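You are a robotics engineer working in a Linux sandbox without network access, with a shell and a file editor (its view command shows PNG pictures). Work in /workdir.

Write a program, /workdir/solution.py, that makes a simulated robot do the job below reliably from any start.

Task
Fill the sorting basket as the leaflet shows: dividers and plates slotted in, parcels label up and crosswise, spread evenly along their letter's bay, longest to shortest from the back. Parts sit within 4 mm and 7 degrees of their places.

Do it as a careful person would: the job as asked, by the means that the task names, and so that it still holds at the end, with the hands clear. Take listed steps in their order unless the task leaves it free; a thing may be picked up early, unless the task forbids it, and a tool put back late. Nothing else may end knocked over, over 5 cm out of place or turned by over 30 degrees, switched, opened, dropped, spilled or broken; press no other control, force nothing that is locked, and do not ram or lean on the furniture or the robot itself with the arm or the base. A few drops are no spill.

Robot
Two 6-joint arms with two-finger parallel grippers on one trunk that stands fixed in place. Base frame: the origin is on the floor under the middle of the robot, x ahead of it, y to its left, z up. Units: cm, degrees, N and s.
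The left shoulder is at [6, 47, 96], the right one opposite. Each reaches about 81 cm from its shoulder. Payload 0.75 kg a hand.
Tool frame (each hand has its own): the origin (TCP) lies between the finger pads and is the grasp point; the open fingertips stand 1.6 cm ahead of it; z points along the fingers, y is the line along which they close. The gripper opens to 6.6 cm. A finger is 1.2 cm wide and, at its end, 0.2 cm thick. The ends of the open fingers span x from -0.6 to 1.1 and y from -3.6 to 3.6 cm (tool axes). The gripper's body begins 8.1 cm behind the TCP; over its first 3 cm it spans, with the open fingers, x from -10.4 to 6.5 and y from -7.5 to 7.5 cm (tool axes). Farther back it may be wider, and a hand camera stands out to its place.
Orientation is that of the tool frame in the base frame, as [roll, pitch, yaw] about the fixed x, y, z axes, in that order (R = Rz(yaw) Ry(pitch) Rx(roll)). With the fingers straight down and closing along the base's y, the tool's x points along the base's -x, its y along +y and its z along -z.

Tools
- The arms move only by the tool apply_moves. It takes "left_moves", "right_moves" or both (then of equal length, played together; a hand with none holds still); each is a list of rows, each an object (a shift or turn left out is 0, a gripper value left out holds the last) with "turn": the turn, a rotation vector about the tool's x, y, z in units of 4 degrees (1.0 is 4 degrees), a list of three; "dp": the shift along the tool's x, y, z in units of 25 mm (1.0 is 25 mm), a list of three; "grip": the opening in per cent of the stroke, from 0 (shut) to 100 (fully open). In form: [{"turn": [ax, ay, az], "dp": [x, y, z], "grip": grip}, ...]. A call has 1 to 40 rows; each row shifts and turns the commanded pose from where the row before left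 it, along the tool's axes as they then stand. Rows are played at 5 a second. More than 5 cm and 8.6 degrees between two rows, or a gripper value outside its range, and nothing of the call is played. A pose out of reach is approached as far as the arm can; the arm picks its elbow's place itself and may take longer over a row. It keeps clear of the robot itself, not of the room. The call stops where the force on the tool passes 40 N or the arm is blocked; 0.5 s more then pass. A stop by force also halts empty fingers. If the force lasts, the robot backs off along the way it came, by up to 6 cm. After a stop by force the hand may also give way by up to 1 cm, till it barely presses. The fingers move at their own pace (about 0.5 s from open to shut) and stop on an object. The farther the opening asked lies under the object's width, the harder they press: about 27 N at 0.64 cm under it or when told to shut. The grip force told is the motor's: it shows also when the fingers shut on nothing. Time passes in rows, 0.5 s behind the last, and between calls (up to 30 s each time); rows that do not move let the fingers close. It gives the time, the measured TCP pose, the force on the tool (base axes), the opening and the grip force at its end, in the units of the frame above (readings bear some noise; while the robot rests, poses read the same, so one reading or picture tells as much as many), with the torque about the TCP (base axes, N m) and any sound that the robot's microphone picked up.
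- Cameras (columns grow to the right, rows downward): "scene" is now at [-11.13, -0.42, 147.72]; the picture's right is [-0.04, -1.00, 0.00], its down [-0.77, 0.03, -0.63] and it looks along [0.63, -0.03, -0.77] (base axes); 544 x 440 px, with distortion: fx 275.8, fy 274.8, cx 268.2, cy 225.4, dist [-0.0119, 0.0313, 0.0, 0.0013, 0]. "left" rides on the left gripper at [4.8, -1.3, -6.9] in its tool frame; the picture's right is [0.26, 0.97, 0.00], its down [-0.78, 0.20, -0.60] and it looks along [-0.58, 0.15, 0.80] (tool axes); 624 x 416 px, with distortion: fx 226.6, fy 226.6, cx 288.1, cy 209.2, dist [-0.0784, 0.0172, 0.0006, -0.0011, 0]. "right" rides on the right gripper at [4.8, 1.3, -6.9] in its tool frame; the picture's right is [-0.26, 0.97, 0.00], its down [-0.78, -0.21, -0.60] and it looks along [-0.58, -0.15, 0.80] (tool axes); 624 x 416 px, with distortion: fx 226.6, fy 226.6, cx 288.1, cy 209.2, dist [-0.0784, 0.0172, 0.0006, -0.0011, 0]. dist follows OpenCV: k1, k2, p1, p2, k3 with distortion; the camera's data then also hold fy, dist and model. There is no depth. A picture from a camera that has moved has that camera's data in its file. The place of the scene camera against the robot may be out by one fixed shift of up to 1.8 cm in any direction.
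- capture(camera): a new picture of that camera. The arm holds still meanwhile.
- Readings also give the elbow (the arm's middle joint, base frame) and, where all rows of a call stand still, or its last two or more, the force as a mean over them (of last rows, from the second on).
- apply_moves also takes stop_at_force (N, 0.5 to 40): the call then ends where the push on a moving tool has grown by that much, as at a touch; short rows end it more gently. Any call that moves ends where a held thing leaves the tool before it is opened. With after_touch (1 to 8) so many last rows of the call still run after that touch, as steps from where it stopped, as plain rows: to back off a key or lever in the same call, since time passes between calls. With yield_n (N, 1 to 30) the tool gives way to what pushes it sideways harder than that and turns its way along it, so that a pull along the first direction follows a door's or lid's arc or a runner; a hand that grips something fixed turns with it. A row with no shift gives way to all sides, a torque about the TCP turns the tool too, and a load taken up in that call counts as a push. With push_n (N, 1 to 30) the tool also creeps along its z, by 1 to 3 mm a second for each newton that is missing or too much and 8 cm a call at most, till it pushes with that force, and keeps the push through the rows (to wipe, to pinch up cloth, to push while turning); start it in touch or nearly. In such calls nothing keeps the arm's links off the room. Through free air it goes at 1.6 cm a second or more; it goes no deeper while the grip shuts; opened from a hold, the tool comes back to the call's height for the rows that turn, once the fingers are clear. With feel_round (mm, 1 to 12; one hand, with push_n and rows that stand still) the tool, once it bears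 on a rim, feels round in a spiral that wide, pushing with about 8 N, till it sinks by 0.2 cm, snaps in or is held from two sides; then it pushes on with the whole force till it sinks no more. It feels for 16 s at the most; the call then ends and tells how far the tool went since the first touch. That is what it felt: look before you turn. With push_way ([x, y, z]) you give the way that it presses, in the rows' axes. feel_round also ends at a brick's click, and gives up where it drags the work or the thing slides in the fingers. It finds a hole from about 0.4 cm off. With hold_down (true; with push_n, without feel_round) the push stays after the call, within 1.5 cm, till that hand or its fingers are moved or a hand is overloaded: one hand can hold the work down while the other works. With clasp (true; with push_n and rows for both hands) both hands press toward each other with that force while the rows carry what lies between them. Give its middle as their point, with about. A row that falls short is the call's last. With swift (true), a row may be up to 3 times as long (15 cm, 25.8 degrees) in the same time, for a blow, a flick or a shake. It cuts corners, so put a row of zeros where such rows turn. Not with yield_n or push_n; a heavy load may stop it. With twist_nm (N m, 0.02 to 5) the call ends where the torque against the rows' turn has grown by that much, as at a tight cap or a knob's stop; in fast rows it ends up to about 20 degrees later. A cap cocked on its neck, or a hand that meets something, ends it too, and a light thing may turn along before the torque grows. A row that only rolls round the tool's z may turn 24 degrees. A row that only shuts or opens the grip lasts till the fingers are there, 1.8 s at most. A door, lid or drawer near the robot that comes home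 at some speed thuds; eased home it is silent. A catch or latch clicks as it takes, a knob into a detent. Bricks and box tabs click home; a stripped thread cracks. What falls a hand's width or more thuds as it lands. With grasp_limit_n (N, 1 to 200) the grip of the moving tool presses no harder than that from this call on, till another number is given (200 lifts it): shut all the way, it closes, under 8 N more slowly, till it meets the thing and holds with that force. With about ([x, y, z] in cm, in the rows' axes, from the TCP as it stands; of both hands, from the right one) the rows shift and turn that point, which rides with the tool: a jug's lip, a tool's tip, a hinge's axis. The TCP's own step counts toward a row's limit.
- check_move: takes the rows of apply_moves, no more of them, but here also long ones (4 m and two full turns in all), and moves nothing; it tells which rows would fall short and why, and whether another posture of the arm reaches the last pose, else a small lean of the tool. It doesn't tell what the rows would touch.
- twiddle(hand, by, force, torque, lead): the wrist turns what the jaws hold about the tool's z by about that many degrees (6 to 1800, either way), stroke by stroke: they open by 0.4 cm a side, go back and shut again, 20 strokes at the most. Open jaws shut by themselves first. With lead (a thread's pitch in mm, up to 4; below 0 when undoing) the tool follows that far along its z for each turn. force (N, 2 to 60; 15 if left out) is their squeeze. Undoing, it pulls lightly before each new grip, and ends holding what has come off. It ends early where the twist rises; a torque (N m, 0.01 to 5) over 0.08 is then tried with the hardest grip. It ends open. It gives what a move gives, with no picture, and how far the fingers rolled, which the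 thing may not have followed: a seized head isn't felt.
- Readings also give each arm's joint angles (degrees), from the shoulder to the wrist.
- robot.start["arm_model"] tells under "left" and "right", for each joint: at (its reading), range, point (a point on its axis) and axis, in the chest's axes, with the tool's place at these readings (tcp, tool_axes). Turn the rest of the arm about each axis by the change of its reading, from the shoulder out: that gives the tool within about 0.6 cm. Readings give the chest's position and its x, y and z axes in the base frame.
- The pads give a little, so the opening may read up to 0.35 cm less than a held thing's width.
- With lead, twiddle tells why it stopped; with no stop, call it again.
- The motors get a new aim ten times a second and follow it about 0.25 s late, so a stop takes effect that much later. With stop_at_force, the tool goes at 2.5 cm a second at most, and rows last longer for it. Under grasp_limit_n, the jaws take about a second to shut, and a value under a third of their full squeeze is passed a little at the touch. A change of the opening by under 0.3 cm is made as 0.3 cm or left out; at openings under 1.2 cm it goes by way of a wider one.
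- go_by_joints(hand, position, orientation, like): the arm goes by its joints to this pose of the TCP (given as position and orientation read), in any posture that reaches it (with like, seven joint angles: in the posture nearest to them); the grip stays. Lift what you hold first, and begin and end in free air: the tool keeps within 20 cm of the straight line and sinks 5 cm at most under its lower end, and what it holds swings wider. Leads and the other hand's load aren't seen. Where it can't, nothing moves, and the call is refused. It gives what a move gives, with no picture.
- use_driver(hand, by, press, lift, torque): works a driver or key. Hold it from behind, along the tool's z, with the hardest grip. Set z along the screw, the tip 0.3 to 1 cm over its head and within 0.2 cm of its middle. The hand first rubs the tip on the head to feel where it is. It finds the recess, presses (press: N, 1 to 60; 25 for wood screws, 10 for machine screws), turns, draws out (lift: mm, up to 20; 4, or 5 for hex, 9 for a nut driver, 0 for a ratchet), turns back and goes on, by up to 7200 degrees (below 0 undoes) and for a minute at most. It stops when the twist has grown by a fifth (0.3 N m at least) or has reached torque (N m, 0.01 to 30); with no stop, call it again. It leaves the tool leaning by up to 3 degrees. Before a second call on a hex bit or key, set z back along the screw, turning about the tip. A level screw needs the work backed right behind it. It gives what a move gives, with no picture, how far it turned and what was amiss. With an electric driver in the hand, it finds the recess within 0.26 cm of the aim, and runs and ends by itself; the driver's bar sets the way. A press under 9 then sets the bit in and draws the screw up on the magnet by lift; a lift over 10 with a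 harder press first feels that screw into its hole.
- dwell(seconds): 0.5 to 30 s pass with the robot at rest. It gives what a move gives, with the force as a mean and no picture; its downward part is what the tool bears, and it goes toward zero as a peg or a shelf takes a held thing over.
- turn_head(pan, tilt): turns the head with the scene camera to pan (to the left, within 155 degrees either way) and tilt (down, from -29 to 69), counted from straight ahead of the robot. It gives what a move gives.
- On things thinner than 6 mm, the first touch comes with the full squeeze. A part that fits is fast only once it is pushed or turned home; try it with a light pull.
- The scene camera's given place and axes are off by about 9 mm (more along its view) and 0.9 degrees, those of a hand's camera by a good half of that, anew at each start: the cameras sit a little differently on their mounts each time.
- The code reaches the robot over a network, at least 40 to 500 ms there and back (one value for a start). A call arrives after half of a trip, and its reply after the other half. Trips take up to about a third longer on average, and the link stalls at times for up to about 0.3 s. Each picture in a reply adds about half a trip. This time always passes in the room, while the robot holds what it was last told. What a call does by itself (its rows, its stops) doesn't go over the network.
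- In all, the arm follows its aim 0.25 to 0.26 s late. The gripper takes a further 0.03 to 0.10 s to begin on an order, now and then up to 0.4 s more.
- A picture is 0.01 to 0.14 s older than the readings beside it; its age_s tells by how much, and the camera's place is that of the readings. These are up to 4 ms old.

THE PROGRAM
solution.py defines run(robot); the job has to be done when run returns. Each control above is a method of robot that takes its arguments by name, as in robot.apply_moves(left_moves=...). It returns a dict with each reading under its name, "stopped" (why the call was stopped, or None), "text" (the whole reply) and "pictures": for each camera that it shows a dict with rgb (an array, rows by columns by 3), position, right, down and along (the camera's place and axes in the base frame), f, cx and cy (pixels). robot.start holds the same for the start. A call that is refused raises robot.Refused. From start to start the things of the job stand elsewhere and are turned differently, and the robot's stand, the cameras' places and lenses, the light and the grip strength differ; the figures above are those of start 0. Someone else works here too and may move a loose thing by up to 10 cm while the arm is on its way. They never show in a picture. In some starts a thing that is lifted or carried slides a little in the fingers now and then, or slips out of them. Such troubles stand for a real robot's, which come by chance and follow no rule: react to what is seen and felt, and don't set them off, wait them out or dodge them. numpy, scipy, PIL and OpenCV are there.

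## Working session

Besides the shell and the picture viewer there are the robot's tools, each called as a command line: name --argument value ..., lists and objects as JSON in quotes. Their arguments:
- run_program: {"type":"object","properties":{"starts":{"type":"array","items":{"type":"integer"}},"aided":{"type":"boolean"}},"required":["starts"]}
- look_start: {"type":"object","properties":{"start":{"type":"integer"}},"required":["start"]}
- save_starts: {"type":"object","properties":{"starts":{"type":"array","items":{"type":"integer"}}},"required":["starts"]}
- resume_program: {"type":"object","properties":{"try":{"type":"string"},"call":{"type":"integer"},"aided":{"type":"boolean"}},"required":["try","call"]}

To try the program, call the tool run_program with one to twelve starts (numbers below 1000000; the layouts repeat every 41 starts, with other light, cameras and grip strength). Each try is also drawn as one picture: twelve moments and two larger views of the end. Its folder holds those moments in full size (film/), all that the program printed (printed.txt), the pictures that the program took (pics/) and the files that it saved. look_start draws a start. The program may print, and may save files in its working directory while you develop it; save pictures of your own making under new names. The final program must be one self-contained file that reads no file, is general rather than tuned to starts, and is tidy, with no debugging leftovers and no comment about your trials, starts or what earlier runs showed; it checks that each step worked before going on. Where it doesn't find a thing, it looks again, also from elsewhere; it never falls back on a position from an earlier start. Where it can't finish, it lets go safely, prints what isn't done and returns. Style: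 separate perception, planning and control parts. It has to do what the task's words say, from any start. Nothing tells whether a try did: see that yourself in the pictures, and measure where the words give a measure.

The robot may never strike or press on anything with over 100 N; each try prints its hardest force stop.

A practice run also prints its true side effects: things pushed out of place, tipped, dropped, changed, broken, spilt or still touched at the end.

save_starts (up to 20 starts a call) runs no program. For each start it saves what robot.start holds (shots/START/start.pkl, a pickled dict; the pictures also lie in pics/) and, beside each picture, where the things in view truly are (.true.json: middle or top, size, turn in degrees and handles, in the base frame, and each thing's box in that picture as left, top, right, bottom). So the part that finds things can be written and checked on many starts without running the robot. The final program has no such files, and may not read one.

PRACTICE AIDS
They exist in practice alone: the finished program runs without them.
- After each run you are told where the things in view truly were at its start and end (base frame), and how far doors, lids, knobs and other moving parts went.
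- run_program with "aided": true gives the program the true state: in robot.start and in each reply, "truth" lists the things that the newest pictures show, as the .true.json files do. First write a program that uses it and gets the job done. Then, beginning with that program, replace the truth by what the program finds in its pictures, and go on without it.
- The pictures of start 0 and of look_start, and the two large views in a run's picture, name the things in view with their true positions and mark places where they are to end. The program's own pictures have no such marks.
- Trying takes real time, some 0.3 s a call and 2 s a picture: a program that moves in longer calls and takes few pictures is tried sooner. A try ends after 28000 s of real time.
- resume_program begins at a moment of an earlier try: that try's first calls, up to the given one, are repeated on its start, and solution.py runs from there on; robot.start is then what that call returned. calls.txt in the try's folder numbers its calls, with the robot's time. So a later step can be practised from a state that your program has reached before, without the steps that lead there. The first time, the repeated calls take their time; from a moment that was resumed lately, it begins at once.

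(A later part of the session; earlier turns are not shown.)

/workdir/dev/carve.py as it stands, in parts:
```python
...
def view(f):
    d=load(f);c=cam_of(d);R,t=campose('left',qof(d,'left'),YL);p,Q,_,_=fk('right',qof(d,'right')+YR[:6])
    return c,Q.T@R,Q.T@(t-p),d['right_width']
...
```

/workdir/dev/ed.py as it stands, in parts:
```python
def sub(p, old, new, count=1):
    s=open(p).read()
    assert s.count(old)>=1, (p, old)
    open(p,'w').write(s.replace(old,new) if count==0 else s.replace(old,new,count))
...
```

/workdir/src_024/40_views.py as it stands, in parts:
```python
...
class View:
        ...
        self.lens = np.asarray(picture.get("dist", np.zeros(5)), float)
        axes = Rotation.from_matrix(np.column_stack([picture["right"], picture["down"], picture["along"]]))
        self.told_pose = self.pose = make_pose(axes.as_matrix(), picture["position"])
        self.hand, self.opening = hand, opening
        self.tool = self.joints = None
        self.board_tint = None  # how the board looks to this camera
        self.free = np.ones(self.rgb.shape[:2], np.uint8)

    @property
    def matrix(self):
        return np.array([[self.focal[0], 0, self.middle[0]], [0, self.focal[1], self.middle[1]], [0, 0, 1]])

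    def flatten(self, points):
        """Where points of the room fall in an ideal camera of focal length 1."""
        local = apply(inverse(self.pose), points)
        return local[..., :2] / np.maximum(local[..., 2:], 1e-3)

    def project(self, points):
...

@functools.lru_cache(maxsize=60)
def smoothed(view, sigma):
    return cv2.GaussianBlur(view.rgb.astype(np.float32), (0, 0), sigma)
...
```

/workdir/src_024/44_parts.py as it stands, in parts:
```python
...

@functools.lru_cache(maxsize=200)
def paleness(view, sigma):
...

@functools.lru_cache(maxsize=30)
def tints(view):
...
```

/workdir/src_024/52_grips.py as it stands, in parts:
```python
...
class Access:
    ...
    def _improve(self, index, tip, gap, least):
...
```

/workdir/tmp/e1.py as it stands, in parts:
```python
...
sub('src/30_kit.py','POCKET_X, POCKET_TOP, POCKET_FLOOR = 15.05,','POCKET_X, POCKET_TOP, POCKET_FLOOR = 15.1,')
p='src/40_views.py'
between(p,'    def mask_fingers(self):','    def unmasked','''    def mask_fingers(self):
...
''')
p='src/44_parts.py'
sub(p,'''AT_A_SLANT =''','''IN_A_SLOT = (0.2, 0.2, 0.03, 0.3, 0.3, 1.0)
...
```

run_program --starts '[1,3,5,8,9,13,16,21]' --aided true

```text
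start 1: the program did not end by itself; ended at 891 s after 419 calls; force stops 0; side effects: none; picture: runs/024_start1/film.png
truly, at the start (base frame, cm): basket divider middle [45.0, -45.0, 79.7], turned -90.0 degrees; basket divider middle [45.0, -50.2, 79.7], turned -90.0 degrees; blue letter plate middle [50.0, -36.5, 78.5], turned -90.0 degrees; green letter plate middle [59.0, -36.5, 78.5], turned -90.0 degrees; yellow letter plate middle [54.5, -36.5, 78.5], turned -90.0 degrees; thick parcel middle [49.0, 28.5, 77.8], turned -84.0 degrees; flat parcel middle [40.5, -37.0, 76.7], turned -98.0 degrees; roll parcel middle [31.5, 17.5, 77.0], turned -78.0 degrees; tiny parcel middle [58.0, 17.0, 76.7], turned -100.0 degrees; long parcel middle [31.5, 28.5, 77.3], turned -95.0 degrees; short parcel middle [49.2, 17.8, 77.1], turned -86.0 degrees; slim parcel middle [40.1, 26.6, 76.8], turned -63.0 degrees; wide parcel middle [31.5, -37.0, 77.1], turned -83.0 degrees; square parcel middle [40.3, 18.5, 77.4], turned -94.0 degrees; stubby parcel middle [58.1, 25.0, 77.2], turned -81.0 degrees; sorting basket middle [46.2, -9.0, 82.2], turned -90.0 degrees
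truly, at the end (base frame, cm): basket divider middle [40.5, -1.4, 80.1], turned -90.0 degrees; basket divider middle [40.4, -12.6, 80.1], turned -90.0 degrees; green letter plate middle [55.6, -7.0, 89.8], turned -90.0 degrees; yellow letter plate middle [55.6, -18.2, 89.8], turned -90.0 degrees; thick parcel middle [49.0, 4.2, 78.2], turned -91.0 degrees; flat parcel middle [42.3, 4.0, 77.1], turned -90.0 degrees; roll parcel middle [36.1, 4.3, 77.4], turned -91.0 degrees; tiny parcel middle [30.9, 4.3, 77.1], turned -91.0 degrees; long parcel middle [48.3, -7.0, 77.7], turned -90.0 degrees; short parcel middle [40.4, -7.0, 77.5], turned -90.0 degrees; slim parcel middle [40.1, 26.6, 76.8], turned -63.0 degrees; wide parcel middle [31.5, -37.0, 77.1], turned -83.0 degrees; square parcel middle [40.3, 18.5, 77.4], turned -94.0 degrees; stubby parcel middle [58.1, 25.0, 77.2], turned -81.0 degrees; sorting basket middle [40.5, -7.0, 82.2], turned -90.0 degrees; parcel kit board middle [45.0, -9.0, 76.9], turned -90.0 degrees
truly, parts that move: right drawer of the table slides from 0 (shut) to 310 (open) mm: 0 at the start, 0 to 0 on the way, 0 at the end; left drawer of the table slides from 0 (shut) to 310 (open) mm: 0 at the start, 0 to 0 on the way, 0 at the end

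start 3: the program ran to its end; ended at 1831 s after 884 calls; force stops 0; side effects: none; picture: runs/024_start3/film.png
truly, at the start (base frame, cm): basket divider middle [55.0, -35.0, 79.7], turned -90.0 degrees; basket divider middle [55.0, -40.2, 79.7], turned -90.0 degrees; blue letter plate middle [60.0, -26.5, 78.5], turned -90.0 degrees; green letter plate middle [69.0, -26.5, 78.5], turned -90.0 degrees; yellow letter plate middle [64.5, -26.5, 78.5], turned -90.0 degrees; thick parcel middle [59.4, 39.4, 77.8], turned -18.0 degrees; flat parcel middle [50.5, -27.0, 76.7], turned -98.0 degrees; roll parcel middle [41.5, 27.5, 77.0], turned -78.0 degrees; tiny parcel middle [68.0, 27.0, 76.7], turned -100.0 degrees; long parcel middle [41.5, 38.5, 77.3], turned -95.0 degrees; short parcel middle [60.8, 28.1, 77.1], turned -72.0 degrees; slim parcel middle [50.2, 39.5, 76.8], turned -104.0 degrees; wide parcel middle [41.5, -27.0, 77.1], turned -83.0 degrees; square parcel middle [50.3, 28.5, 77.4], turned -94.0 degrees; stubby parcel middle [68.2, 39.0, 77.2], turned -75.0 degrees
truly, at the end (base frame, cm): basket divider middle [56.6, 6.5, 80.1], turned -90.0 degrees; basket divider middle [53.8, -36.1, 77.6], turned -4.0 degrees; blue letter plate middle [71.4, 12.1, 89.8], turned -90.0 degrees; green letter plate middle [71.5, 0.9, 89.8], turned -89.0 degrees; yellow letter plate middle [71.5, -10.3, 89.8], turned -90.0 degrees; thick parcel middle [65.2, 12.1, 78.2], turned -90.0 degrees; flat parcel middle [58.0, 12.1, 77.1], turned -89.0 degrees; roll parcel middle [52.0, 12.0, 77.4], turned -90.0 degrees; tiny parcel middle [46.9, 11.9, 77.1], turned -90.0 degrees; long parcel middle [64.2, 1.0, 77.7], turned -90.0 degrees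; short parcel middle [56.3, 0.8, 77.5], turned -90.0 degrees; slim parcel middle [48.4, 0.8, 77.2], turned -90.0 degrees; wide parcel middle [64.5, -10.2, 77.5], turned -89.0 degrees; square parcel middle [56.3, -10.2, 77.8], turned -89.0 degrees; stubby parcel middle [48.2, -10.3, 77.6], turned -90.0 degrees
truly, parts that move: right drawer of the table slides from 0 (shut) to 310 (open) mm: 0 at the start, 0 to 0 on the way, 0 at the end; left drawer of the table slides from 0 (shut) to 310 (open) mm: 0 at the start, 0 to 0 on the way, 0 at the end
trouble: a move was stopped: stopped in row 6 (right hand): the held thing left the tool; the commanded pose is now the measured one
no way to bring the right divider to its place
no way to bring the right divider to its place
no way to bring the right divider to its place
Not in place: right divider.

start 5: the program did not end by itself; ended at 147 s after 58 calls; force stops 0; side effects: none; picture: runs/024_start5/film.png
truly, at the start (base frame, cm): basket divider middle [50.0, -40.0, 79.7], turned -90.0 degrees; basket divider middle [50.0, -45.2, 79.7], turned -90.0 degrees; blue letter plate middle [55.0, -31.5, 78.5], turned -90.0 degrees; green letter plate middle [64.0, -31.5, 78.5], turned -90.0 degrees; yellow letter plate middle [59.5, -31.5, 78.5], turned -90.0 degrees; thick parcel middle [52.8, 36.2, 77.8], turned 81.0 degrees; flat parcel middle [45.5, -32.0, 76.7], turned -98.0 degrees; roll parcel middle [37.3, 23.7, 77.0], turned -130.0 degrees; tiny parcel middle [63.0, 22.0, 76.7], turned -100.0 degrees; long parcel middle [36.5, 33.5, 77.3], turned -95.0 degrees; short parcel middle [54.2, 22.8, 77.1], turned -86.0 degrees; slim parcel middle [43.4, 33.9, 76.8], turned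 16.0 degrees; wide parcel middle [36.5, -32.0, 77.1], turned -83.0 degrees; square parcel middle [45.3, 23.5, 77.4], turned -94.0 degrees; stubby parcel middle [63.9, 31.1, 77.2], turned -145.0 degrees; sorting basket middle [51.2, -4.0, 82.2], turned -90.0 degrees
truly, at the end (base frame, cm): basket divider middle [50.0, -40.0, 79.7], turned -90.0 degrees; basket divider middle [50.0, -45.2, 79.7], turned -90.0 degrees; blue letter plate middle [55.0, -31.5, 78.5], turned -90.0 degrees; green letter plate middle [64.0, -31.5, 78.5], turned -90.0 degrees; yellow letter plate middle [59.5, -31.5, 78.5], turned -90.0 degrees; thick parcel middle [52.8, 36.2, 77.8], turned 81.0 degrees; flat parcel middle [45.5, -32.0, 76.7], turned -98.0 degrees; roll parcel middle [37.3, 23.7, 77.0], turned -130.0 degrees; tiny parcel middle [63.0, 22.0, 76.7], turned -100.0 degrees; long parcel middle [36.5, 33.5, 77.3], turned -95.0 degrees; short parcel middle [54.2, 22.8, 77.1], turned -86.0 degrees; slim parcel middle [43.4, 33.9, 76.8], turned 16.0 degrees; wide parcel middle [36.5, -32.0, 77.1], turned -83.0 degrees; square parcel middle [45.3, 23.5, 77.4], turned -94.0 degrees; stubby parcel middle [63.9, 31.1, 77.2], turned -145.0 degrees; leaflet middle [81.6, 34.4, 88.3], turned -87.0 degrees
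truly, parts that move: right drawer of the table slides from 0 (shut) to 310 (open) mm: 0 at the start, 0 to 0 on the way, 0 at the end; left drawer of the table slides from 0 (shut) to 310 (open) mm: 0 at the start, 0 to 0 on the way, 0 at the end

start 8: the program did not end by itself; ended at 155 s after 57 calls; force stops 0; side effects: none; picture: runs/024_start8/film.png
truly, at the start (base frame, cm): basket divider middle [45.0, -35.0, 79.7], turned -90.0 degrees; basket divider middle [45.0, -40.2, 79.7], turned -90.0 degrees; blue letter plate middle [50.0, -26.5, 78.5], turned -90.0 degrees; green letter plate middle [59.0, -26.5, 78.5], turned -90.0 degrees; yellow letter plate middle [54.5, -26.5, 78.5], turned -90.0 degrees; thick parcel middle [49.0, 38.5, 77.8], turned -84.0 degrees; flat parcel middle [40.5, -27.0, 76.7], turned -98.0 degrees; roll parcel middle [31.5, 27.5, 77.0], turned -78.0 degrees; tiny parcel middle [56.9, 30.2, 76.7], turned -165.0 degrees; long parcel middle [31.5, 38.5, 77.3], turned -95.0 degrees; short parcel middle [49.2, 27.8, 77.1], turned -86.0 degrees; slim parcel middle [39.9, 36.4, 76.8], turned -107.0 degrees; wide parcel middle [31.5, -27.0, 77.1], turned -83.0 degrees; square parcel middle [40.3, 28.5, 77.4], turned -94.0 degrees; stubby parcel middle [58.2, 39.0, 77.2], turned -75.0 degrees; sorting basket middle [46.2, 1.0, 82.2], turned -90.0 degrees
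truly, at the end (base frame, cm): basket divider middle [45.0, -35.0, 79.7], turned -90.0 degrees; basket divider middle [45.0, -40.2, 79.7], turned -90.0 degrees; blue letter plate middle [50.0, -26.5, 78.5], turned -90.0 degrees; green letter plate middle [59.0, -26.5, 78.5], turned -90.0 degrees; yellow letter plate middle [54.5, -26.5, 78.5], turned -90.0 degrees; thick parcel middle [49.0, 38.5, 77.8], turned -84.0 degrees; flat parcel middle [40.5, -27.0, 76.7], turned -98.0 degrees; roll parcel middle [31.5, 27.5, 77.0], turned -78.0 degrees; tiny parcel middle [56.9, 30.2, 76.7], turned -165.0 degrees; long parcel middle [31.5, 38.5, 77.3], turned -95.0 degrees; short parcel middle [49.2, 27.8, 77.1], turned -86.0 degrees; slim parcel middle [39.9, 36.4, 76.8], turned -107.0 degrees; wide parcel middle [31.5, -27.0, 77.1], turned -83.0 degrees; square parcel middle [40.3, 28.5, 77.4], turned -94.0 degrees; stubby parcel middle [58.2, 39.0, 77.2], turned -75.0 degrees; leaflet middle [77.4, 32.3, 88.3], turned -90.0 degrees
truly, parts that move: right drawer of the table slides from 0 (shut) to 310 (open) mm: 0 at the start, 0 to 0 on the way, 0 at the end; left drawer of the table slides from 0 (shut) to 310 (open) mm: 0 at the start, 0 to 0 on the way, 0 at the end

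start 9: the program ran to its end; ended at 1566 s after 735 calls; force stops 0; side effects: none; picture: runs/024_start9/film.png
truly, at the start (base frame, cm): basket divider middle [50.0, -30.0, 79.7], turned -90.0 degrees; basket divider middle [50.0, -35.2, 79.7], turned -90.0 degrees; blue letter plate middle [55.0, -21.5, 78.5], turned -90.0 degrees; green letter plate middle [64.0, -21.5, 78.5], turned -90.0 degrees; yellow letter plate middle [59.5, -21.5, 78.5], turned -90.0 degrees; thick parcel middle [54.0, 43.5, 77.8], turned -84.0 degrees; flat parcel middle [45.5, -22.0, 76.7], turned -98.0 degrees; roll parcel middle [36.5, 32.5, 77.0], turned -78.0 degrees; tiny parcel middle [59.7, 34.6, 76.7], turned 94.0 degrees; long parcel middle [36.5, 43.5, 77.3], turned -95.0 degrees; short parcel middle [54.2, 32.8, 77.1], turned -86.0 degrees; slim parcel middle [44.8, 47.9, 76.8], turned 42.0 degrees; wide parcel middle [36.5, -22.0, 77.1], turned -83.0 degrees; square parcel middle [45.3, 33.5, 77.4], turned -94.0 degrees; stubby parcel middle [66.1, 32.7, 77.2], turned 89.0 degrees; sorting basket middle [51.2, 6.0, 82.2], turned -90.0 degrees
truly, at the end (base frame, cm): basket divider middle [51.5, 11.5, 80.1], turned -90.0 degrees; basket divider middle [51.0, 0.4, 80.1], turned -90.0 degrees; blue letter plate middle [66.4, 17.2, 89.8], turned -90.0 degrees; green letter plate middle [66.4, 6.0, 89.8], turned -90.0 degrees; yellow letter plate middle [66.4, -5.2, 89.8], turned -90.0 degrees; thick parcel middle [59.9, 17.2, 78.2], turned -88.0 degrees; flat parcel middle [52.9, 17.2, 77.1], turned -89.0 degrees; roll parcel middle [46.9, 17.2, 77.4], turned -91.0 degrees; tiny parcel middle [41.8, 17.3, 77.1], turned -90.0 degrees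; long parcel middle [59.1, 6.1, 77.7], turned -89.0 degrees; short parcel middle [51.1, 5.9, 77.5], turned -90.0 degrees; slim parcel middle [43.4, 5.9, 77.2], turned -90.0 degrees; wide parcel middle [59.2, -5.2, 77.5], turned -89.0 degrees; square parcel middle [51.1, -5.1, 77.8], turned -90.0 degrees; stubby parcel middle [43.0, -5.3, 77.6], turned -92.0 degrees
truly, parts that move: right drawer of the table slides from 0 (shut) to 310 (open) mm: 0 at the start, 0 to 0 on the way, 0 at the end; left drawer of the table slides from 0 (shut) to 310 (open) mm: 0 at the start, 0 to 0 on the way, 0 at the end
trouble: the fingers missed the roll parcel
The basket is filled as the leaflet shows.

start 13: the program ran to its end; ended at 1565 s after 811 calls; force stops 0; side effects: none; picture: runs/024_start13/film.png
truly, at the start (base frame, cm): basket divider middle [45.0, -30.0, 79.7], turned -90.0 degrees; basket divider middle [45.0, -35.2, 79.7], turned -90.0 degrees; blue letter plate middle [50.0, -21.5, 78.5], turned -90.0 degrees; green letter plate middle [59.0, -21.5, 78.5], turned -90.0 degrees; yellow letter plate middle [54.5, -21.5, 78.5], turned -90.0 degrees; thick parcel middle [47.5, 47.7, 77.8], turned -98.0 degrees; flat parcel middle [40.5, -22.0, 76.7], turned -98.0 degrees; roll parcel middle [31.5, 32.5, 77.0], turned -78.0 degrees; tiny parcel middle [57.0, 36.1, 76.7], turned 2.0 degrees; long parcel middle [31.5, 43.5, 77.3], turned -95.0 degrees; short parcel middle [49.2, 32.8, 77.1], turned -86.0 degrees; slim parcel middle [38.7, 43.2, 76.8], turned 89.0 degrees; wide parcel middle [31.5, -22.0, 77.1], turned -83.0 degrees; square parcel middle [40.3, 33.5, 77.4], turned -94.0 degrees; stubby parcel middle [58.6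, 45.2, 77.2], turned -145.0 degrees; sorting basket middle [46.2, 6.0, 82.2], turned -90.0 degrees
truly, at the end (base frame, cm): basket divider middle [46.2, 11.5, 80.1], turned -90.0 degrees; basket divider middle [46.2, 0.3, 80.1], turned -90.0 degrees; blue letter plate middle [61.2, 17.2, 89.8], turned -89.0 degrees; green letter plate middle [61.3, 6.0, 89.8], turned -90.0 degrees; yellow letter plate middle [61.3, -5.2, 89.8], turned -90.0 degrees; thick parcel middle [55.0, 17.0, 78.2], turned -87.0 degrees; flat parcel middle [47.9, 17.0, 77.1], turned -90.0 degrees; roll parcel middle [41.9, 17.0, 77.4], turned -90.0 degrees; tiny parcel middle [36.6, 17.1, 77.1], turned -91.0 degrees; long parcel middle [54.0, 5.9, 77.7], turned -92.0 degrees; short parcel middle [46.1, 5.8, 77.5], turned -90.0 degrees; slim parcel middle [38.3, 5.8, 77.2], turned -90.0 degrees; wide parcel middle [54.2, -5.4, 77.5], turned -90.0 degrees; square parcel middle [46.0, -5.3, 77.8], turned -90.0 degrees; stubby parcel middle [38.3, -5.2, 77.6], turned -90.0 degrees
truly, parts that move: right drawer of the table slides from 0 (shut) to 310 (open) mm: 0 at the start, 0 to 0 on the way, 0 at the end; left drawer of the table slides from 0 (shut) to 310 (open) mm: 0 at the start, 0 to 0 on the way, 0 at the end
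trouble: a move was stopped: stopped in row 11 (left hand): the held thing left the tool; the commanded pose is now the measured one
trouble: the fingers missed the long parcel
The basket is filled as the leaflet shows.

start 16: the program ran to its end; ended at 1472 s after 766 calls; force stops 0; side effects: none; picture: runs/024_start16/film.png
truly, at the start (base frame, cm): basket divider middle [55.0, -45.0, 79.7], turned -90.0 degrees; basket divider middle [55.0, -50.2, 79.7], turned -90.0 degrees; blue letter plate middle [60.0, -36.5, 78.5], turned -90.0 degrees; green letter plate middle [69.0, -36.5, 78.5], turned -90.0 degrees; yellow letter plate middle [64.5, -36.5, 78.5], turned -90.0 degrees; thick parcel middle [59.0, 28.5, 77.8], turned -84.0 degrees; flat parcel middle [50.5, -37.0, 76.7], turned -98.0 degrees; roll parcel middle [41.5, 17.5, 77.0], turned -78.0 degrees; tiny parcel middle [68.0, 17.0, 76.7], turned -100.0 degrees; long parcel middle [41.5, 28.5, 77.3], turned -95.0 degrees; short parcel middle [59.2, 17.8, 77.1], turned -86.0 degrees; slim parcel middle [51.6, 29.2, 76.8], turned 166.0 degrees; wide parcel middle [37.7, -38.7, 77.1], turned -87.0 degrees; square parcel middle [50.3, 18.5, 77.4], turned -94.0 degrees; stubby parcel middle [69.5, 25.6, 77.2], turned 43.0 degrees; sorting basket middle [56.2, -9.0, 82.2], turned -90.0 degrees
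truly, at the end (base frame, cm): basket divider middle [56.1, -3.5, 80.1], turned -90.0 degrees; basket divider middle [56.1, -14.7, 80.1], turned -90.0 degrees; blue letter plate middle [71.3, 2.1, 89.8], turned -90.0 degrees; green letter plate middle [71.3, -9.1, 89.8], turned -90.0 degrees; yellow letter plate middle [71.2, -20.3, 89.8], turned -90.0 degrees; thick parcel middle [64.9, 1.9, 78.2], turned -90.0 degrees; flat parcel middle [52.5, -46.8, 76.7], turned -99.0 degrees; roll parcel middle [51.8, 2.1, 77.4], turned -91.0 degrees; tiny parcel middle [46.7, 2.2, 77.1], turned -92.0 degrees; long parcel middle [64.1, -9.1, 77.7], turned -91.0 degrees; short parcel middle [56.2, -9.1, 77.5], turned -91.0 degrees; slim parcel middle [48.2, -9.0, 77.2], turned -90.0 degrees; wide parcel middle [64.0, -20.4, 77.5], turned -90.0 degrees; square parcel middle [56.0, -20.3, 77.8], turned -89.0 degrees; stubby parcel middle [47.9, -20.3, 77.6], turned -90.0 degrees
truly, parts that move: left drawer of the table slides from 0 (shut) to 310 (open) mm: 0 at the start, 0 to 0 on the way, 0 at the end; right drawer of the table slides from 0 (shut) to 310 (open) mm: 0 at the start, 0 to 0 on the way, 0 at the end
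trouble: the fingers missed the flat parcel
no way to bring the flat parcel to its place
no way to bring the flat parcel to its place
no way to bring the flat parcel to its place
Not in place: right divider, flat parcel.

start 21: the program did not end by itself; ended at 444 s after 220 calls; force stops 0; side effects: none; picture: runs/024_start21/film.png
truly, at the start (base frame, cm): basket divider middle [40.0, -40.0, 79.7], turned -90.0 degrees; basket divider middle [40.0, -45.2, 79.7], turned -90.0 degrees; blue letter plate middle [45.0, -31.5, 78.5], turned -90.0 degrees; green letter plate middle [54.0, -31.5, 78.5], turned -90.0 degrees; yellow letter plate middle [49.5, -31.5, 78.5], turned -90.0 degrees; thick parcel middle [44.1, 37.0, 77.8], turned -67.0 degrees; flat parcel middle [35.5, -32.0, 76.7], turned -98.0 degrees; roll parcel middle [26.5, 22.5, 77.0], turned -78.0 degrees; tiny parcel middle [53.0, 22.0, 76.7], turned -100.0 degrees; long parcel middle [26.5, 33.5, 77.3], turned -95.0 degrees; short parcel middle [44.2, 22.8, 77.1], turned -86.0 degrees; slim parcel middle [35.2, 34.5, 76.8], turned -104.0 degrees; wide parcel middle [26.5, -32.0, 77.1], turned -83.0 degrees; square parcel middle [35.3, 23.5, 77.4], turned -94.0 degrees; stubby parcel middle [53.1, 29.4, 77.2], turned -36.0 degrees; sorting basket middle [41.2, -4.0, 82.2], turned -90.0 degrees
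truly, at the end (base frame, cm): basket divider middle [41.3, 1.7, 80.1], turned -90.0 degrees; basket divider middle [41.3, -9.6, 80.1], turned -90.0 degrees; blue letter plate middle [56.3, 7.2, 89.8], turned -90.0 degrees; green letter plate middle [56.4, -3.9, 89.8], turned -90.0 degrees; yellow letter plate middle [56.4, -15.1, 89.8], turned -90.0 degrees; thick parcel middle [44.1, 37.0, 77.8], turned -67.0 degrees; flat parcel middle [35.5, -32.0, 76.7], turned -98.0 degrees; roll parcel middle [26.5, 22.5, 77.0], turned -78.0 degrees; tiny parcel middle [53.0, 22.0, 76.7], turned -100.0 degrees; long parcel middle [26.5, 33.5, 77.3], turned -95.0 degrees; short parcel middle [44.2, 22.8, 77.1], turned -86.0 degrees; slim parcel middle [35.2, 34.5, 76.8], turned -104.0 degrees; wide parcel middle [26.5, -32.0, 77.1], turned -83.0 degrees; square parcel middle [35.3, 23.5, 77.4], turned -94.0 degrees; stubby parcel middle [53.1, 29.4, 77.2], turned -37.0 degrees; sorting basket middle [41.2, -4.0, 82.2], turned -90.0 degrees
```

```bash
cd /workdir; free -m; df -h /workdir | tail -1; for s in 1 5 8 21; do echo "== $s"; ls runs/024_start$s | grep -v '^v[0-9]' | tr '\n' ' '; echo; tail -c 600 runs/024_start$s/printed.txt; tail -n 3 runs/024_start$s/log.txt | cut -c1-200; tail -n 2 runs/024_start$s/calls.txt | cut -c1-200; ls -l --time-style=full-iso runs/024_start$s/log.txt; done; cat /sys/fs/cgroup/memory.max /sys/fs/cgroup/memory.events /sys/fs/cgroup/memory.peak 2>/dev/null; dmesg 2>/dev/null | tail -5
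```

```text
               total        used        free      shared  buff/cache   available
Mem:            3984         366        2920          13         934        3618
Swap:              0           0           0
/dev/vda        252G  9.6G   72G  12% /
== 1
calls.txt film film.png log.txt pics printed.txt solution.py trace.txt 
  v100 grip moved 0.07 0 truth-est [ 0.01 -0.04  0.02] yaw 0 tilt 1 (est tilt 1)
  v101 RESULT short parcel +0 [ 0.04 -0.02 -0.    0.69] truth-est [-0.08 -0.03  0.  ] yaw -0 tilt 0 (est tilt 0)
slim parcel t=890 real 912 call 419 v102
418 890.1 s apply_moves
419 890.4 s capture
-rw-r--r-- 1 agent agent 9364 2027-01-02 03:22:44.325983257 +0000 runs/024_start1/log.txt
== 5
calls.txt film film.png log.txt pics printed.txt solution.py trace.txt 
home [51.15 -3.83] -0.064224748217686 t=106 real 75 call 35 v14
57 146.6 s apply_moves
58 146.7 s capture
-rw-r--r-- 1 agent agent 64 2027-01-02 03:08:31.607341636 +0000 runs/024_start5/log.txt
== 8
calls.txt film film.png log.txt pics printed.txt solution.py trace.txt 
home [45.91  1.08] 0.0803718075727611 t=109 real 75 call 34 v14
56 154.7 s apply_moves
57 155.0 s capture
-rw-r--r-- 1 agent agent 64 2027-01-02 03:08:31.213420704 +0000 runs/024_start8/log.txt
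== 21
calls.txt film film.png log.txt pics printed.txt solution.py trace.txt 
  seated [ 0.08  0.15  0.21 -0.08  0.51 -0.43] left
  v52 RESULT plate B +0 [0. 0. 0. 0.] truth-est [0.04 0.02 0.  ] yaw -0 tilt 0 (est tilt 0)
thick parcel t=444 real 571 call 220 v53
219 443.8 s apply_moves
220 443.9 s capture
-rw-r--r-- 1 agent agent 4481 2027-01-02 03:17:03.732062417 +0000 runs/024_start21/log.txt
```

```bash
cd /workdir && cat src/52_grips.py
```

```text
# ======================================================================================================================
# Planning: grips, handovers and the way of a part to its place
# ======================================================================================================================

LEAST_CLEARANCE = 0.24


@dataclass
class Grips:
    """Ways to hold a part: the tool's poses in the part's frame, and what each costs."""
    poses: np.ndarray
    widths: np.ndarray
    costs: np.ndarray

    @staticmethod
    def only(pose, width):
        return Grips(pose[None], np.array([width]), np.zeros(1))

    def __getitem__(self, index):
        return Grips(self.poses[index], self.widths[index], self.costs[index])

    def charged(self, costs):
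        return Grips(self.poses, self.widths, self.costs + costs)

    def possible(self, most=None):
        """The numbers of the cheapest grips that can be used."""
        return np.argsort(self.costs)[:np.isfinite(self.costs).sum()][:most]


@functools.cache
def grips_of(part):
    """All the grips that hold a part by two opposite faces."""
    length, width, height = part.size
    if part.kind == "parcel":
        along = [x for x in (0, 0.7, -0.7, 1.4, -1.4, 2.1, -2.1) if abs(x) < length / 2 - 0.8]
        levels = [z for z in (0, 0.4, -0.4) if abs(z) < height / 2 - 0.45]
        spots = [(1, (x, 0, z), 0.35 * abs(x) + 0.3 * abs(z)) for x in along for z in levels]
        spots += [(2, (x, 0, 0), 1.0 + 0.35 * abs(x)) for x in along]
        spots += [(0, (0, 0, z), 0.5 + 0.3 * abs(z)) for z in levels if length < FULL_OPENING - 1]
    elif part.kind == "divider":
        spots = [(1, (x, 0, 1.9), 0.03 * x * x) for x in (0, 2, -2, 4, -4, 6, -6, 8, -8)]
    else:
        spots = [(1, (0, 0, 1.3), 0.0)] + [(1, (x, 0, z), 1.5) for x in (-1.0, 1.0) for z in (1.7, 0.7, 0.0)]
        spots += [(0, (0, 0, z), 1.5) for z in (1.5, 0.3)] + [(0, (0, y, -0.6), 12.0) for y in (-0.6, 0.6)]
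    closing = {0: turn("z", 90), 1: np.eye(4), 2: turn("x", 90)}
    angle, roll = grid(range(0, 360, 10), (0, 180))
    turns = turn("y", angle) @ turn("z", roll) @ shift(*-PAD)
    grips = Grips(np.concatenate([shift(*spot) @ closing[axis] @ turns for axis, spot, _ in spots]),
                  np.repeat([part.size[axis] for axis, _, _ in spots], len(turns)),
                  np.repeat([cost for _, _, cost in spots], len(turns)))
    body = apply(grips.poses, np.vstack(list(BODY_POINTS.values())))
    return grips[box_distance(body, -part.size / 2, part.size / 2).min(axis=1) > 0.8]


def held_points(part, grip, inset=0.0):
    """Points on the edges of a held part, in the tool frame."""
    return apply(inverse(grip), box_edges(inset - part.size / 2, part.size / 2 - inset, 0.9))


@dataclass
class Reach:
    """How a hand takes a part from a resting pose, or leaves it there."""
    hand: str
    pose: np.ndarray
    grip: np.ndarray
    width: float
    tool: np.ndarray
    opening: float
    lift: float


def way_up(tool, lift, load=None):
    """Tool poses that lead up from a grip and a little toward the robot. Fingers without a load first draw back."""
    rise = np.linspace(0, lift, 7)[:, None]
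    straight = {"parcel": 2.0, "plate": 4.0, "divider": 8.0}[load.kind] if load else 3.0
    back = np.minimum(rise, 0.0 if load else 3.0)
    poses = np.repeat(tool[..., None, :, :], len(rise), axis=-3)
    poses[..., :3, 3] += (rise - back) * [0, 0, 1] - back * poses[..., :3, 2] - (rise - straight).clip(0) * [0.17, 0, 0]
    return poses


class Access:
    """The cheapest way for a hand to use each grip for leaving a part at one resting pose.

    Where the hand has no room to stand square to a parcel, it tips about the parcel's length.
    """

    TIPS, TIP_COST = (0, 7, -7, 13, -13, 19, -19, 25, -25, 30, -30), 0.12
    GAPS = ((1.0, 0.0), (0.45, 0.8))  # between the open fingers and the part, each with its cost
    LEEWAY = 0.0  # how near the parcel itself may come to other things beyond the usual

    def __init__(self, obstacles, hand, part, pose, grips):
        self.obstacles, self.hand, self.part, self.pose, self.grips = obstacles, hand, part, pose, grips
        self.height = abs(pose[2, :3]) @ part.size
        ring = pose[:3, 3] + np.column_stack(grid((-4, 0, 4), (-4, 0, 4), (0,)))
        top = obstacles.at(np.vstack([ring, apply(pose, box_corners(part.size / 2))]))[:, -1].max()
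        self.lift = np.clip(top + 2.0 - (pose[2, 3] - self.height / 2), 6.0, 13.0)
        self.costs = np.full(len(grips.costs), np.inf)
        self.tools, self.openings = pose @ grips.poses, grips.widths.copy()
        usable = (abs(self.tools[:, 2, 1]) < 0.35) & (self.tools[:, 2, 2] < -0.25) & np.isfinite(grips.costs)
        tips = self.TIPS if part.kind == "parcel" else (0,)
        for tip, (gap, gap_cost) in itertools.product(tips, self.GAPS):
            least = self.TIP_COST * abs(tip) + gap_cost
            self._improve(np.nonzero(usable & (self.costs > least + 0.3))[0], tip, gap, least)

    def _tipped(self, index, tip, rise):
        """The tools, raised and then tipped about the part's middle."""
        tools = self.pose @ self.grips.poses[index]
        middle = shift(*self.pose[:3, 3]) @ turn("z", np.degrees(np.arctan2(tools[:, 1, 1], tools[:, 0, 1])))
        return middle @ turn("y", tip) @ shift(z=rise) @ inverse(middle) @ tools

    def _tools(self, index, tip):
        """A tipped parcel is set on its edge. It sinks back between the opening fingers, and so stays in the middle."""
        sine, cosine = abs(np.sin(np.radians(tip))), np.cos(np.radians(tip))
        rise = (self.grips.widths[index] / 2 - 0.35) * sine - (self.height / 2 - 0.35) * (1 - cosine)
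        return self._tipped(index, tip, rise / cosine)

    def _other_ways(self, index, tools, openings):
        """The tool poses, and the points that ride along, of the ways on which the hand holds the part."""
        way = way_up(tools, self.lift, self.part)
        ways = [(way, gripper_points(self.hand, self.grips.widths[index]))]
        if self.part.kind == "parcel":
            ways.append((way[:, 1:], held_points(self.part, self.grips.poses[index], self.LEEWAY)))
        return ways

    def _improve(self, index, tip, gap, least):
        tools, widths = self._tools(index, tip), self.grips.widths[index]
        openings = np.minimum(widths + 2 * gap + self.height * abs(np.sin(np.radians(tip))) / 2, FULL_OPENING)
        empty = way_up(tools, self.lift)
        joints = solve_joints(self.hand, np.concatenate([empty, way_up(tools, self.lift, self.part)], axis=1))
        lean = np.degrees(np.arccos(np.clip(-(self.pose @ self.grips.poses[index])[:, 2, 2], -1, 1)))
        costs = least + 0.02 * lean + joint_cost(joints)
        good = np.nonzero(costs < self.costs[index])[0]
        good = good[self.obstacles.clearance(apply(tools[good], gripper_points(self.hand, openings[good])))
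                    > LEAST_CLEARANCE]
        if not len(good):
            return
        ways = [(empty[good], gripper_points(self.hand, openings[good])),
                *self._other_ways(index[good], tools[good], openings[good])]
        clearance = np.hstack([self.obstacles.clearance(apply(way, points[:, None])) for way, points in ways]).min(1)
        costs[good] += np.where(clearance > LEAST_CLEARANCE, 5.0 * (1.0 - clearance).clip(0) ** 2, np.inf)
        good = good[costs[good] < self.costs[index[good]]]
        self.costs[index[good]], self.tools[index[good]] = costs[good], tools[good]
        self.openings[index[good]] = openings[good]

    def charged(self):
        return self.grips.charged(self.costs)

    def reach(self, number):
        return Reach(self.hand, self.pose, self.grips.poses[number], self.grips.widths[number], self.tools[number],
                     self.openings[number], self.lift)


class PickAccess(Access):
    """The ways for a hand to take a part up. A parcel may lie against other things."""

    TIPS, TIP_COST, LEEWAY = (0, 7, -7), 0.6, 0.6
    RISE = 0.0  # how far over their grip tipped fingers take hold, if the parcel is high enough

    def _tools(self, index, tip):
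        """A parcel stays level between tipped fingers, so both must reach its sides. Else there is no tool pose."""
        tools, widths = self._tipped(index, tip, 0.0), self.grips.widths[index]
        if not tip:
            return tools
        ends = tools @ shift(PAD[0], np.outer((1, -1), widths / 2), FINGERTIP)
        heights = ends[..., 2, 3] - (self.pose[2, 3] - self.height / 2)
        rise = np.minimum(self.height - 0.62 - heights.max(axis=0), self.RISE)
        rise[heights.min(axis=0) + rise < 0.3] = np.nan
        return self._tipped(index, tip, rise / np.cos(np.radians(tip)))


class DragAccess(PickAccess):
    """The ways for a hand to take hold of a parcel, drag it to a target near by, and leave it there."""

    TIPS, TIP_COST, RISE = (0, 7, -7, 10, -10, 13, -13, 16, -16, 19, -19, 25, -25), 0.2, 0.4
    GAPS = Access.GAPS + ((0.15, 3.5),)

    def __init__(self, obstacles, hand, part, pose, target):
        self.drag = blend(pose, target, 1.0, 12.0) @ inverse(pose)
        grips = grips_of(part)
        super().__init__(obstacles, hand, part, pose, grips[abs(grips.poses[:, 2, 1]) < 0.5])

    def _other_ways(self, index, tools, openings):
        way, widths = self.drag @ tools[:, None], self.grips.widths[index]
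        load = held_points(self.part, inverse(self.pose) @ tools, self.LEEWAY)
        return [(way, np.concatenate([gripper_points(self.hand, widths), load], axis=1)),
                (way_up(way[:, -1], self.lift), gripper_points(self.hand, openings))]


def joint_cost(joints):
    """What it costs to go through these postures: more near the ends of the ranges, and infinite beyond them."""
    room = joint_room(joints).min(axis=-1)
    smooth = np.nan_to_num(abs(np.diff(joints, axis=-2)).max(axis=(-1, -2))) < 60
    return np.where((room > 0) & smooth, 1.5 * (1 - room / 14).clip(0) ** 2, np.inf)


@dataclass
class Handover:
    """How the other hand takes a held part over in the air."""
    hand: str  # the hand that takes it
    pose: np.ndarray  # of the part
    grip: np.ndarray
    width: float


HANDOVER_GAP, HANDOVER_BACK = 0.7, 7.0


def hands_apart(giver, given, taken):
    """How far apart two hands stay while one closes in on a part and the other lets go of it."""
    distance = np.inf
    for hand, mine, theirs in ((giver, given, taken), (other(giver), taken, given)):
        points = gripper_points(other(hand), np.minimum(theirs.widths + HANDOVER_GAP, FULL_OPENING))[:, ::2]
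        for back in (0.0, 2.5):
            near = apply(inverse(mine.poses) @ theirs.poses @ shift(z=-back), points)
            widths = mine.widths[:, None]
            distance = np.minimum(distance, gripper_distance(hand, near, widths, widths + 2 * HANDOVER_GAP).min(axis=1))
    return distance


def meeting_pose(obstacles, world, part, giver, given, taken):
    """A pose of the part over the basket at which both hands reach their grips, with its cost."""
    x, y, z, yaw, pitch, roll = grid((-7, 0), (-6, 0, 6), (101, 107), range(0, 360, 30), (-60, -30, 0, 30, 60),
                                     range(0, 360, 30))
    poses = shift(min(world.basket[0, 3], 44) + x, y, z) @ turn("z", yaw) @ turn("y", pitch) @ turn("x", roll)
    tools = {giver: poses @ given, other(giver): poses @ taken}
    ways = {hand: tools[hand][:, None] @ shift(z=[0, -HANDOVER_BACK]) for hand in HANDS}
    joints = {hand: solve_joints(hand, ways[hand]) for hand in HANDS}
    costs = 0.04 * (z - 101) + 0.01 * abs(y) + sum(joint_cost(joints[hand]) for hand in HANDS)
    for hand in HANDS:
        costs = costs + 0.004 * np.nan_to_num(abs(joints[hand][:, 0, [3, 5]]).sum(axis=1))
        costs[tools[hand][:, 1, 2] * SIDE[hand] > -0.35] = np.inf
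    for best in np.argsort(costs)[:min(np.isfinite(costs).sum(), 60)]:
        points = [apply(ways[hand][best], gripper_points(hand, FULL_OPENING)).reshape(-1, 3) for hand in HANDS]
        if obstacles.clearance(np.vstack(points + [apply(poses[best], box_corners(part.size / 2))])) > 2.9:
            return poses[best], costs[best]
    return None, np.inf


@dataclass(order=True)
class Plan:
    cost: float = np.inf
    number: int = 0  # of the grip that it begins with
    step: object = field(default=None, compare=False)  # what to do next with the part in the hand


class Planner:
    """Finds how a part gets to its place: at once, through the other hand, or by way of a rest and a new grip."""

    HANDOVER_COST, REST_COST = 5.0, 6.0

    def __init__(self, world, part, target):
        self.world, self.part, self.target = world, part, target
        self.obstacles = Obstacles(world, without=part)
        self.grips = grips_of(part)
        self.arrival = functools.cache(lambda hand: self._access(hand, target, self.grips))

    def _access(self, hand, pose, grips):
        return Access(self.obstacles, hand, self.part, pose, grips)

    def _picks(self, hand, pose, grips):
        return PickAccess(self.obstacles, hand, self.part, pose, grips)

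    def _leave(self, hand, held, pose, extra=0.0):
        access = self._access(hand, pose, held)
        costs = access.charged().costs + extra
        best = np.argmin(costs)
        return Plan(costs[best], best, access.reach(best))

    def _pass(self, hand, held, wanted, extra=0.0):
        """The best handover from one of the held grips to one of the wanted ones."""
        first, second = grid(held.possible(250), wanted.possible(250))
        given, taken = held.poses[first], wanted.poses[second]
        apart = np.linalg.norm(apply(given, [PAD]) - apply(taken, [PAD]), axis=-1)[:, 0]
        crossed = abs((given[:, :3, 1] * taken[:, :3, 1]).sum(axis=1)) < 0.5
        wrists = np.linalg.norm(apply(given, [(0, 0, -10)]) - apply(taken, [(0, 0, -10)]), axis=-1)[:, 0]
        costs = np.where((crossed | (apart > 1.6)) & (wrists > 14), held.costs[first] + wanted.costs[second], np.inf)
        order = np.argsort(costs)[:np.isfinite(costs).sum()][:4000]
        plan, tried = Plan(), 0
        for batch in np.array_split(order, len(order) // 300 + 1):
            if not len(batch) or costs[batch[0]] + self.HANDOVER_COST + extra + 1.0 > plan.cost:
                break
            room = hands_apart(hand, held[first[batch]], wanted[second[batch]])
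            totals = np.where(room > 0.45, costs[batch] + 4.0 * (1.3 - room).clip(0) ** 2, np.inf)
            for k in np.argsort(totals)[:min(np.isfinite(totals).sum(), 3)]:
                total, pair = totals[k] + self.HANDOVER_COST + extra, batch[k]
                if total + 1.0 < plan.cost and tried < 12:
                    tried += 1
                    pose, cost = meeting_pose(self.obstacles, self.world, self.part, hand, given[pair], taken[pair])
                    if total + cost < plan.cost:
                        step = Handover(other(hand), pose, taken[pair], wanted.widths[second[pair]])
                        plan = Plan(total + cost, first[pair], step)
        return plan

    def _rests(self, hands, lie=np.eye(4)):
        """Free places for the part that these hands may well reach, the roomiest and handiest first."""
        world, part = self.world, self.part
        if part.kind != "parcel":
            slots = [world.target(each) for each in PARTS if each.kind == part.kind and each is not part]
            return list(filter(world.is_vacant, slots))
        half = abs(lie[:3, :3]) @ part.size / 2
        frames = [world.basket @ shift(x, y) for x in (-4, 0, 4) for y in BAY_Y.values()]
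        frames += [world.board @ shift(x, y) for x in range(-12, 13, 3) for y in range(-39, 40, 3) if abs(y) > 25]
        poses = (np.array(frames)[:, None] @ flat_pose(0, 0, half[2], np.arange(0, 360, 90))).reshape(-1, 4, 4)
        outline = box_edges(-half - [0.2, 1.5, 0], half + [0.2, 1.5, 0], 0.6)
        points = apply(poses, outline[outline[:, 2] < 0.01 - half[2]])
        room = ((self.obstacles.at(points) < points[..., 2:] + 0.1).all(axis=1) * Obstacles.MARGINS).max(axis=1)
        spans = np.array([np.linalg.norm(poses[:, :3, 3] - SHOULDER[hand], axis=1) for hand in hands])
        costs = (0.004 * (spans - 45) ** 2).sum(axis=0) - 0.5 * room
        usable = (room > 0) & (spans.max(axis=0) < 72) & (np.linalg.norm((poses - self.target)[:, :3, 3], axis=1) > 1)
        return list(poses[usable][np.argsort(costs[usable])] @ lie)

    def _relays(self, putter, most):
        """Rests from which a hand can bring the part straight to its place, each with what that costs."""
        for finisher in HANDS:
            arrival = self.arrival(finisher).charged()
            grips = arrival[arrival.possible(60)]
            onward = ((pose, self._picks(finisher, pose, grips).charged().costs.min())
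                      for pose in (self._rests({putter, finisher})[:80] if len(grips.costs) else ()))
            yield from itertools.islice((relay for relay in onward if np.isfinite(relay[1])), most)

    def _at_once(self, hand, held):
        return self._leave(hand, held, self.target)

    def _by_pass(self, hand, held):
        return self._pass(hand, held, self.arrival(other(hand)).charged())

    def _by_rest(self, hand, held):
        numbers = held.possible(150)
        plan = min((self._leave(hand, held[numbers], pose, self.REST_COST + onward)
                    for pose, onward in self._relays(hand, 16)), default=Plan())
        return Plan(plan.cost, numbers[plan.number], plan.step)

    def _by_pass_and_rest(self, hand, held):
        plan, putter = Plan(), other(hand)
        for pose, onward in self._relays(putter, 6):
            if self.REST_COST + onward + self.HANDOVER_COST + 3.0 < plan.cost:
                wanted = self._access(putter, pose, self.grips).charged()
                plan = min(plan, self._pass(hand, held, wanted, self.REST_COST + onward))
        return plan

    def _by_rest_and_more(self, hand, held):
        plan = Plan()
        for pose in self._rests({hand})[:4]:
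            option = self._leave(hand, held, pose, self.REST_COST)
            if option.cost < plan.cost:
                holds = {each: self._picks(each, pose, self.grips).charged() for each in HANDS}
                plan = min(plan, Plan(option.cost + self._best(holds, 3)[1].cost, option.number, option.step))
        return plan

    def _best(self, holds, depth=5):
        """The best of the hands that can hold the part, with its plan. A longer way is tried only if it may pay."""
        ways = ((0.0, self._at_once), (10.0, self._by_pass), (18.0, self._by_rest), (26.0, self._by_pass_and_rest),
                (60.0, self._by_rest_and_more))
        best_hand, best = None, Plan()
        for (worth_it, way), (hand, held) in itertools.product(ways[:depth], holds.items()):
            if len(held.possible()) and best.cost > worth_it + held.costs.min():
                plan = way(hand, held)
                if plan.cost < best.cost:
                    best_hand, best = hand, plan
        return best_hand, best

    def drag_from(self, pose):
        """How to drag a parcel that lies near its place, or None."""
        if self.part.kind != "parcel" or pose[2, 2] < 0.99 or not alike(pose, self.target, 3.5, 40.0):
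            return None
        accesses = [DragAccess(self.obstacles, hand, self.part, pose, self.target) for hand in HANDS]
        best = min(accesses, key=lambda access: access.charged().costs.min())
        return next(map(best.reach, best.charged().possible(1)), None)

    def from_rest(self, pose):
        """How to take the part up, and what its whole way costs; that is infinite if there is no way."""
        picks = {hand: self._picks(hand, pose, self.grips) for hand in HANDS}
        hand, plan = self._best({hand: access.charged() for hand, access in picks.items()})
        return hand and picks[hand].reach(plan.number), plan.cost

    def from_hand(self, hand, grip, width):
        """What to do with the part that a hand holds: a Reach, a Handover, or None if there is no way."""
        return self._best({hand: Grips.only(grip, width)})[1].step

    def set_down(self, hand, grip, width, origin):
        """Any way to be rid of the held part: back to its origin, or to a free place, on any of its faces."""
        lies = [turn("x", angle) for angle in (0, 180, 90, -90)] if self.part.kind == "parcel" else [np.eye(4)]
        for pose in [origin] + [pose for lie in lies for pose in self._rests({hand}, lie)[:24]]:
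            plan = self._leave(hand, Grips.only(grip, width), pose)
            if np.isfinite(plan.cost):
                return plan.step
        raise Trouble(f"no place to set the {self.part.name} down")
```

```bash
cd /workdir && python3 - <<'E'
import sys;sys.path.insert(0,'dev')
from ed import *
sub('src/40_views.py','''    @property
    def matrix(self):''','''    def __hash__(self):
        return id(self.rgb)

    def __eq__(self, view):
        """Views of one picture share what is computed from its pixels."""
        return self.rgb is view.rgb

    @property
    def matrix(self):''')
sub('src/40_views.py','''@functools.lru_cache(maxsize=60)
def smoothed''','''@functools.lru_cache(maxsize=4)
def smoothed''')
sub('src/44_parts.py','lru_cache(maxsize=200)','lru_cache(maxsize=24)')
sub('src/44_parts.py','lru_cache(maxsize=30)','lru_cache(maxsize=11)')
sub('src/52_grips.py','''            self._improve(np.nonzero(usable & (self.costs > least + 0.3))[0], tip, gap, least)
''','''            numbers = np.nonzero(usable & (self.costs > least + 0.3))[0]
            for batch in np.array_split(numbers, len(numbers) // 120 + 1):
                self._improve(batch, tip, gap, least)
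''')
E
grep -n "cache" src/*.py; grep -n "view ==\|view in \|views.index\|view !=" src/*.py; python3 tmp/mem.py; sed -n '/right divider/,/plate A/p' runs/024_start3/log.txt | head -30 | cut -c1-200
```

```text
src/40_views.py:98:@functools.lru_cache(maxsize=4)
src/44_parts.py:51:@functools.cache
src/44_parts.py:65:@functools.lru_cache(maxsize=24)
src/44_parts.py:115:@functools.lru_cache(maxsize=11)
src/52_grips.py:30:@functools.cache
src/52_grips.py:258:        self.arrival = functools.cache(lambda hand: self._access(hand, target, self.grips))
src/40_views.py:187:    whole = sum((outline_samples(view, apply(pose, shape), count)[0][:, 2] > lowest).sum() for view in views)
src/44_parts.py:126:    for view in views:
src/44_parts.py:163:    for view in zone.views:
src/44_parts.py:182:    shows = [sample(view.free, view.project(outline)).mean() / pixel_size(view, pose) for view in views]
src/44_parts.py:184:    evidences = [likeness(view, part) for view in views]
src/44_parts.py:203:    for parcel, view in itertools.product(parcels, zone.views):
src/44_parts.py:231:    seen = [(view, view.project(points)[sample(view.free, view.project(points)) > 0.99]) for view in views]
src/44_parts.py:239:    bare = Zone([view.down_to(BASKET_FLOOR + 0.6, relief) for view in zone.views], zone.centre, zone.radius)
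src/63_eyes.py:35:            for view in earlier:
src/63_eyes.py:136:            for view in views:
start (92, 93)
loaded (258, 258)
survey (279, 279) [30, 91]
left divider 8.1 (279, 279) [37, 92] 0.5
right divider 0.1 (279, 279) [44, 99] 0.3
plate A 11.6 (296, 263) [51, 118] 0.8
plate C 1.6 (301, 263) [37, 126] 0.3
plate B 13.1 (301, 291) [45, 112] 0.3
thick parcel 3.5 (437, 291) [52, 222] 1.8
flat parcel 9.4 (437, 291) [60, 230] 1.8
tiny parcel 5.9 (437, 263) [67, 207] 0.8
roll parcel 1.4 (437, 287) [46, 245] 1.2
long parcel 11.1 (437, 287) [53, 224] 2.5
short parcel 0.0 (437, 287) [61, 231] 1.5
slim parcel 2.0 (437, 270) [68, 208] 1.2
wide parcel 3.6 (437, 287) [75, 246] 1.2
square parcel 7.5 (437, 299) [83, 253] 2.1
stubby parcel 12.6 (437, 270) [91, 230] 4.0
right divider t=322 real 413 call 132 v45
 pick right axis y pad [0.  0.  1.9] lean 0 tip 0 at [ 54.72 -40.91  79.7 ]
  v45 confirm moved 0.07 0 truth-est [ 0.08 -0.09 -0.  ] yaw -0 tilt 0 (est tilt 0)
 put right axis y pad [-0.11  0.    2.01] lean 0 tip 0 at [43.68 -7.02 80.1 ]
  STOP 144 stopped in row 6 (right hand): the held thing left the tool; the commanded pose is now the measured one
  EXC Trouble('a move was stopped: stopped in row 6 (right hand): the held thing left the tool; the commanded pose is now the measured one')
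  TROUBLE t=343 real 429 call 144 v46 NoneType: None

  RELOCATE t=345 real 430 call 146 v46
  SEARCH right divider [ 53.19 -34.96  91.8 ] t=354 real 436 call 150 v48
  SEARCHED [ 53.36 -36.33  76.01  89.91   3.37   3.35] truth-est [ 0.3  -0.47  1.59] yaw 65 tilt 90 (est tilt 90) t=385 real 457 call 161 v53
  EXC NoWay('no way to bring the right divider to its place')
plate A t=385 real 457 call 161 v53
  v175 RESULT right divider +1 [ 10.63 -28.92  -4.1    4.75] truth-est [ 0.28 -0.51  1.6 ] yaw -87 tilt 90 (est tilt 90)
    basket unseen [-13.16  -1.84] -0.31
  v176 RESULT plate A +1 [0. 0. 0. 0.] truth-est [ 0.13 -0.1   0.  ] yaw 0 tilt 0 (est tilt 0)
right divider t=1614 real 1620 call 786 v180
  EXC NoWay('no way to bring the right divider to its place')
review t=1614 real 1621 call 786 v180
  RELOCATE t=1614 real 1621 call 786 v180
  v181 RESULT left divider +0 [0. 0. 0. 0.] truth-est [ 0.39 -0.17 -0.  ] yaw 0 tilt 0 (est tilt 0)
  v182 RESULT right divider +1 [ 10.67 -28.96  -4.09   4.8 ] truth-est [ 0.23 -0.51  1.59] yaw -87 tilt 90 (est tilt 90)
    basket unseen [-13.15  -1.8 ] -0.32
  v183 RESULT plate A +1 [ 0. -0.  0.  0.] truth-est [ 0.16 -0.1   0.  ] yaw 0 tilt 0 (est tilt 0)
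right divider t=1656 real 1652 call 803 v188
  EXC NoWay('no way to bring the right divider to its place')
review t=1656 real 1653 call 803 v188
  RELOCATE t=1656 real 1653 call 803 v188
  v189 RESULT left divider +0 [0. 0. 0. 0.] truth-est [ 0.39 -0.16 -0.  ] yaw 0 tilt 0 (est tilt 0)
  v190 RESULT right divider +1 [ 10.59 -28.97  -4.09   4.75] truth-est [ 0.31 -0.5   1.59] yaw -87 tilt 90 (est tilt 90)
```

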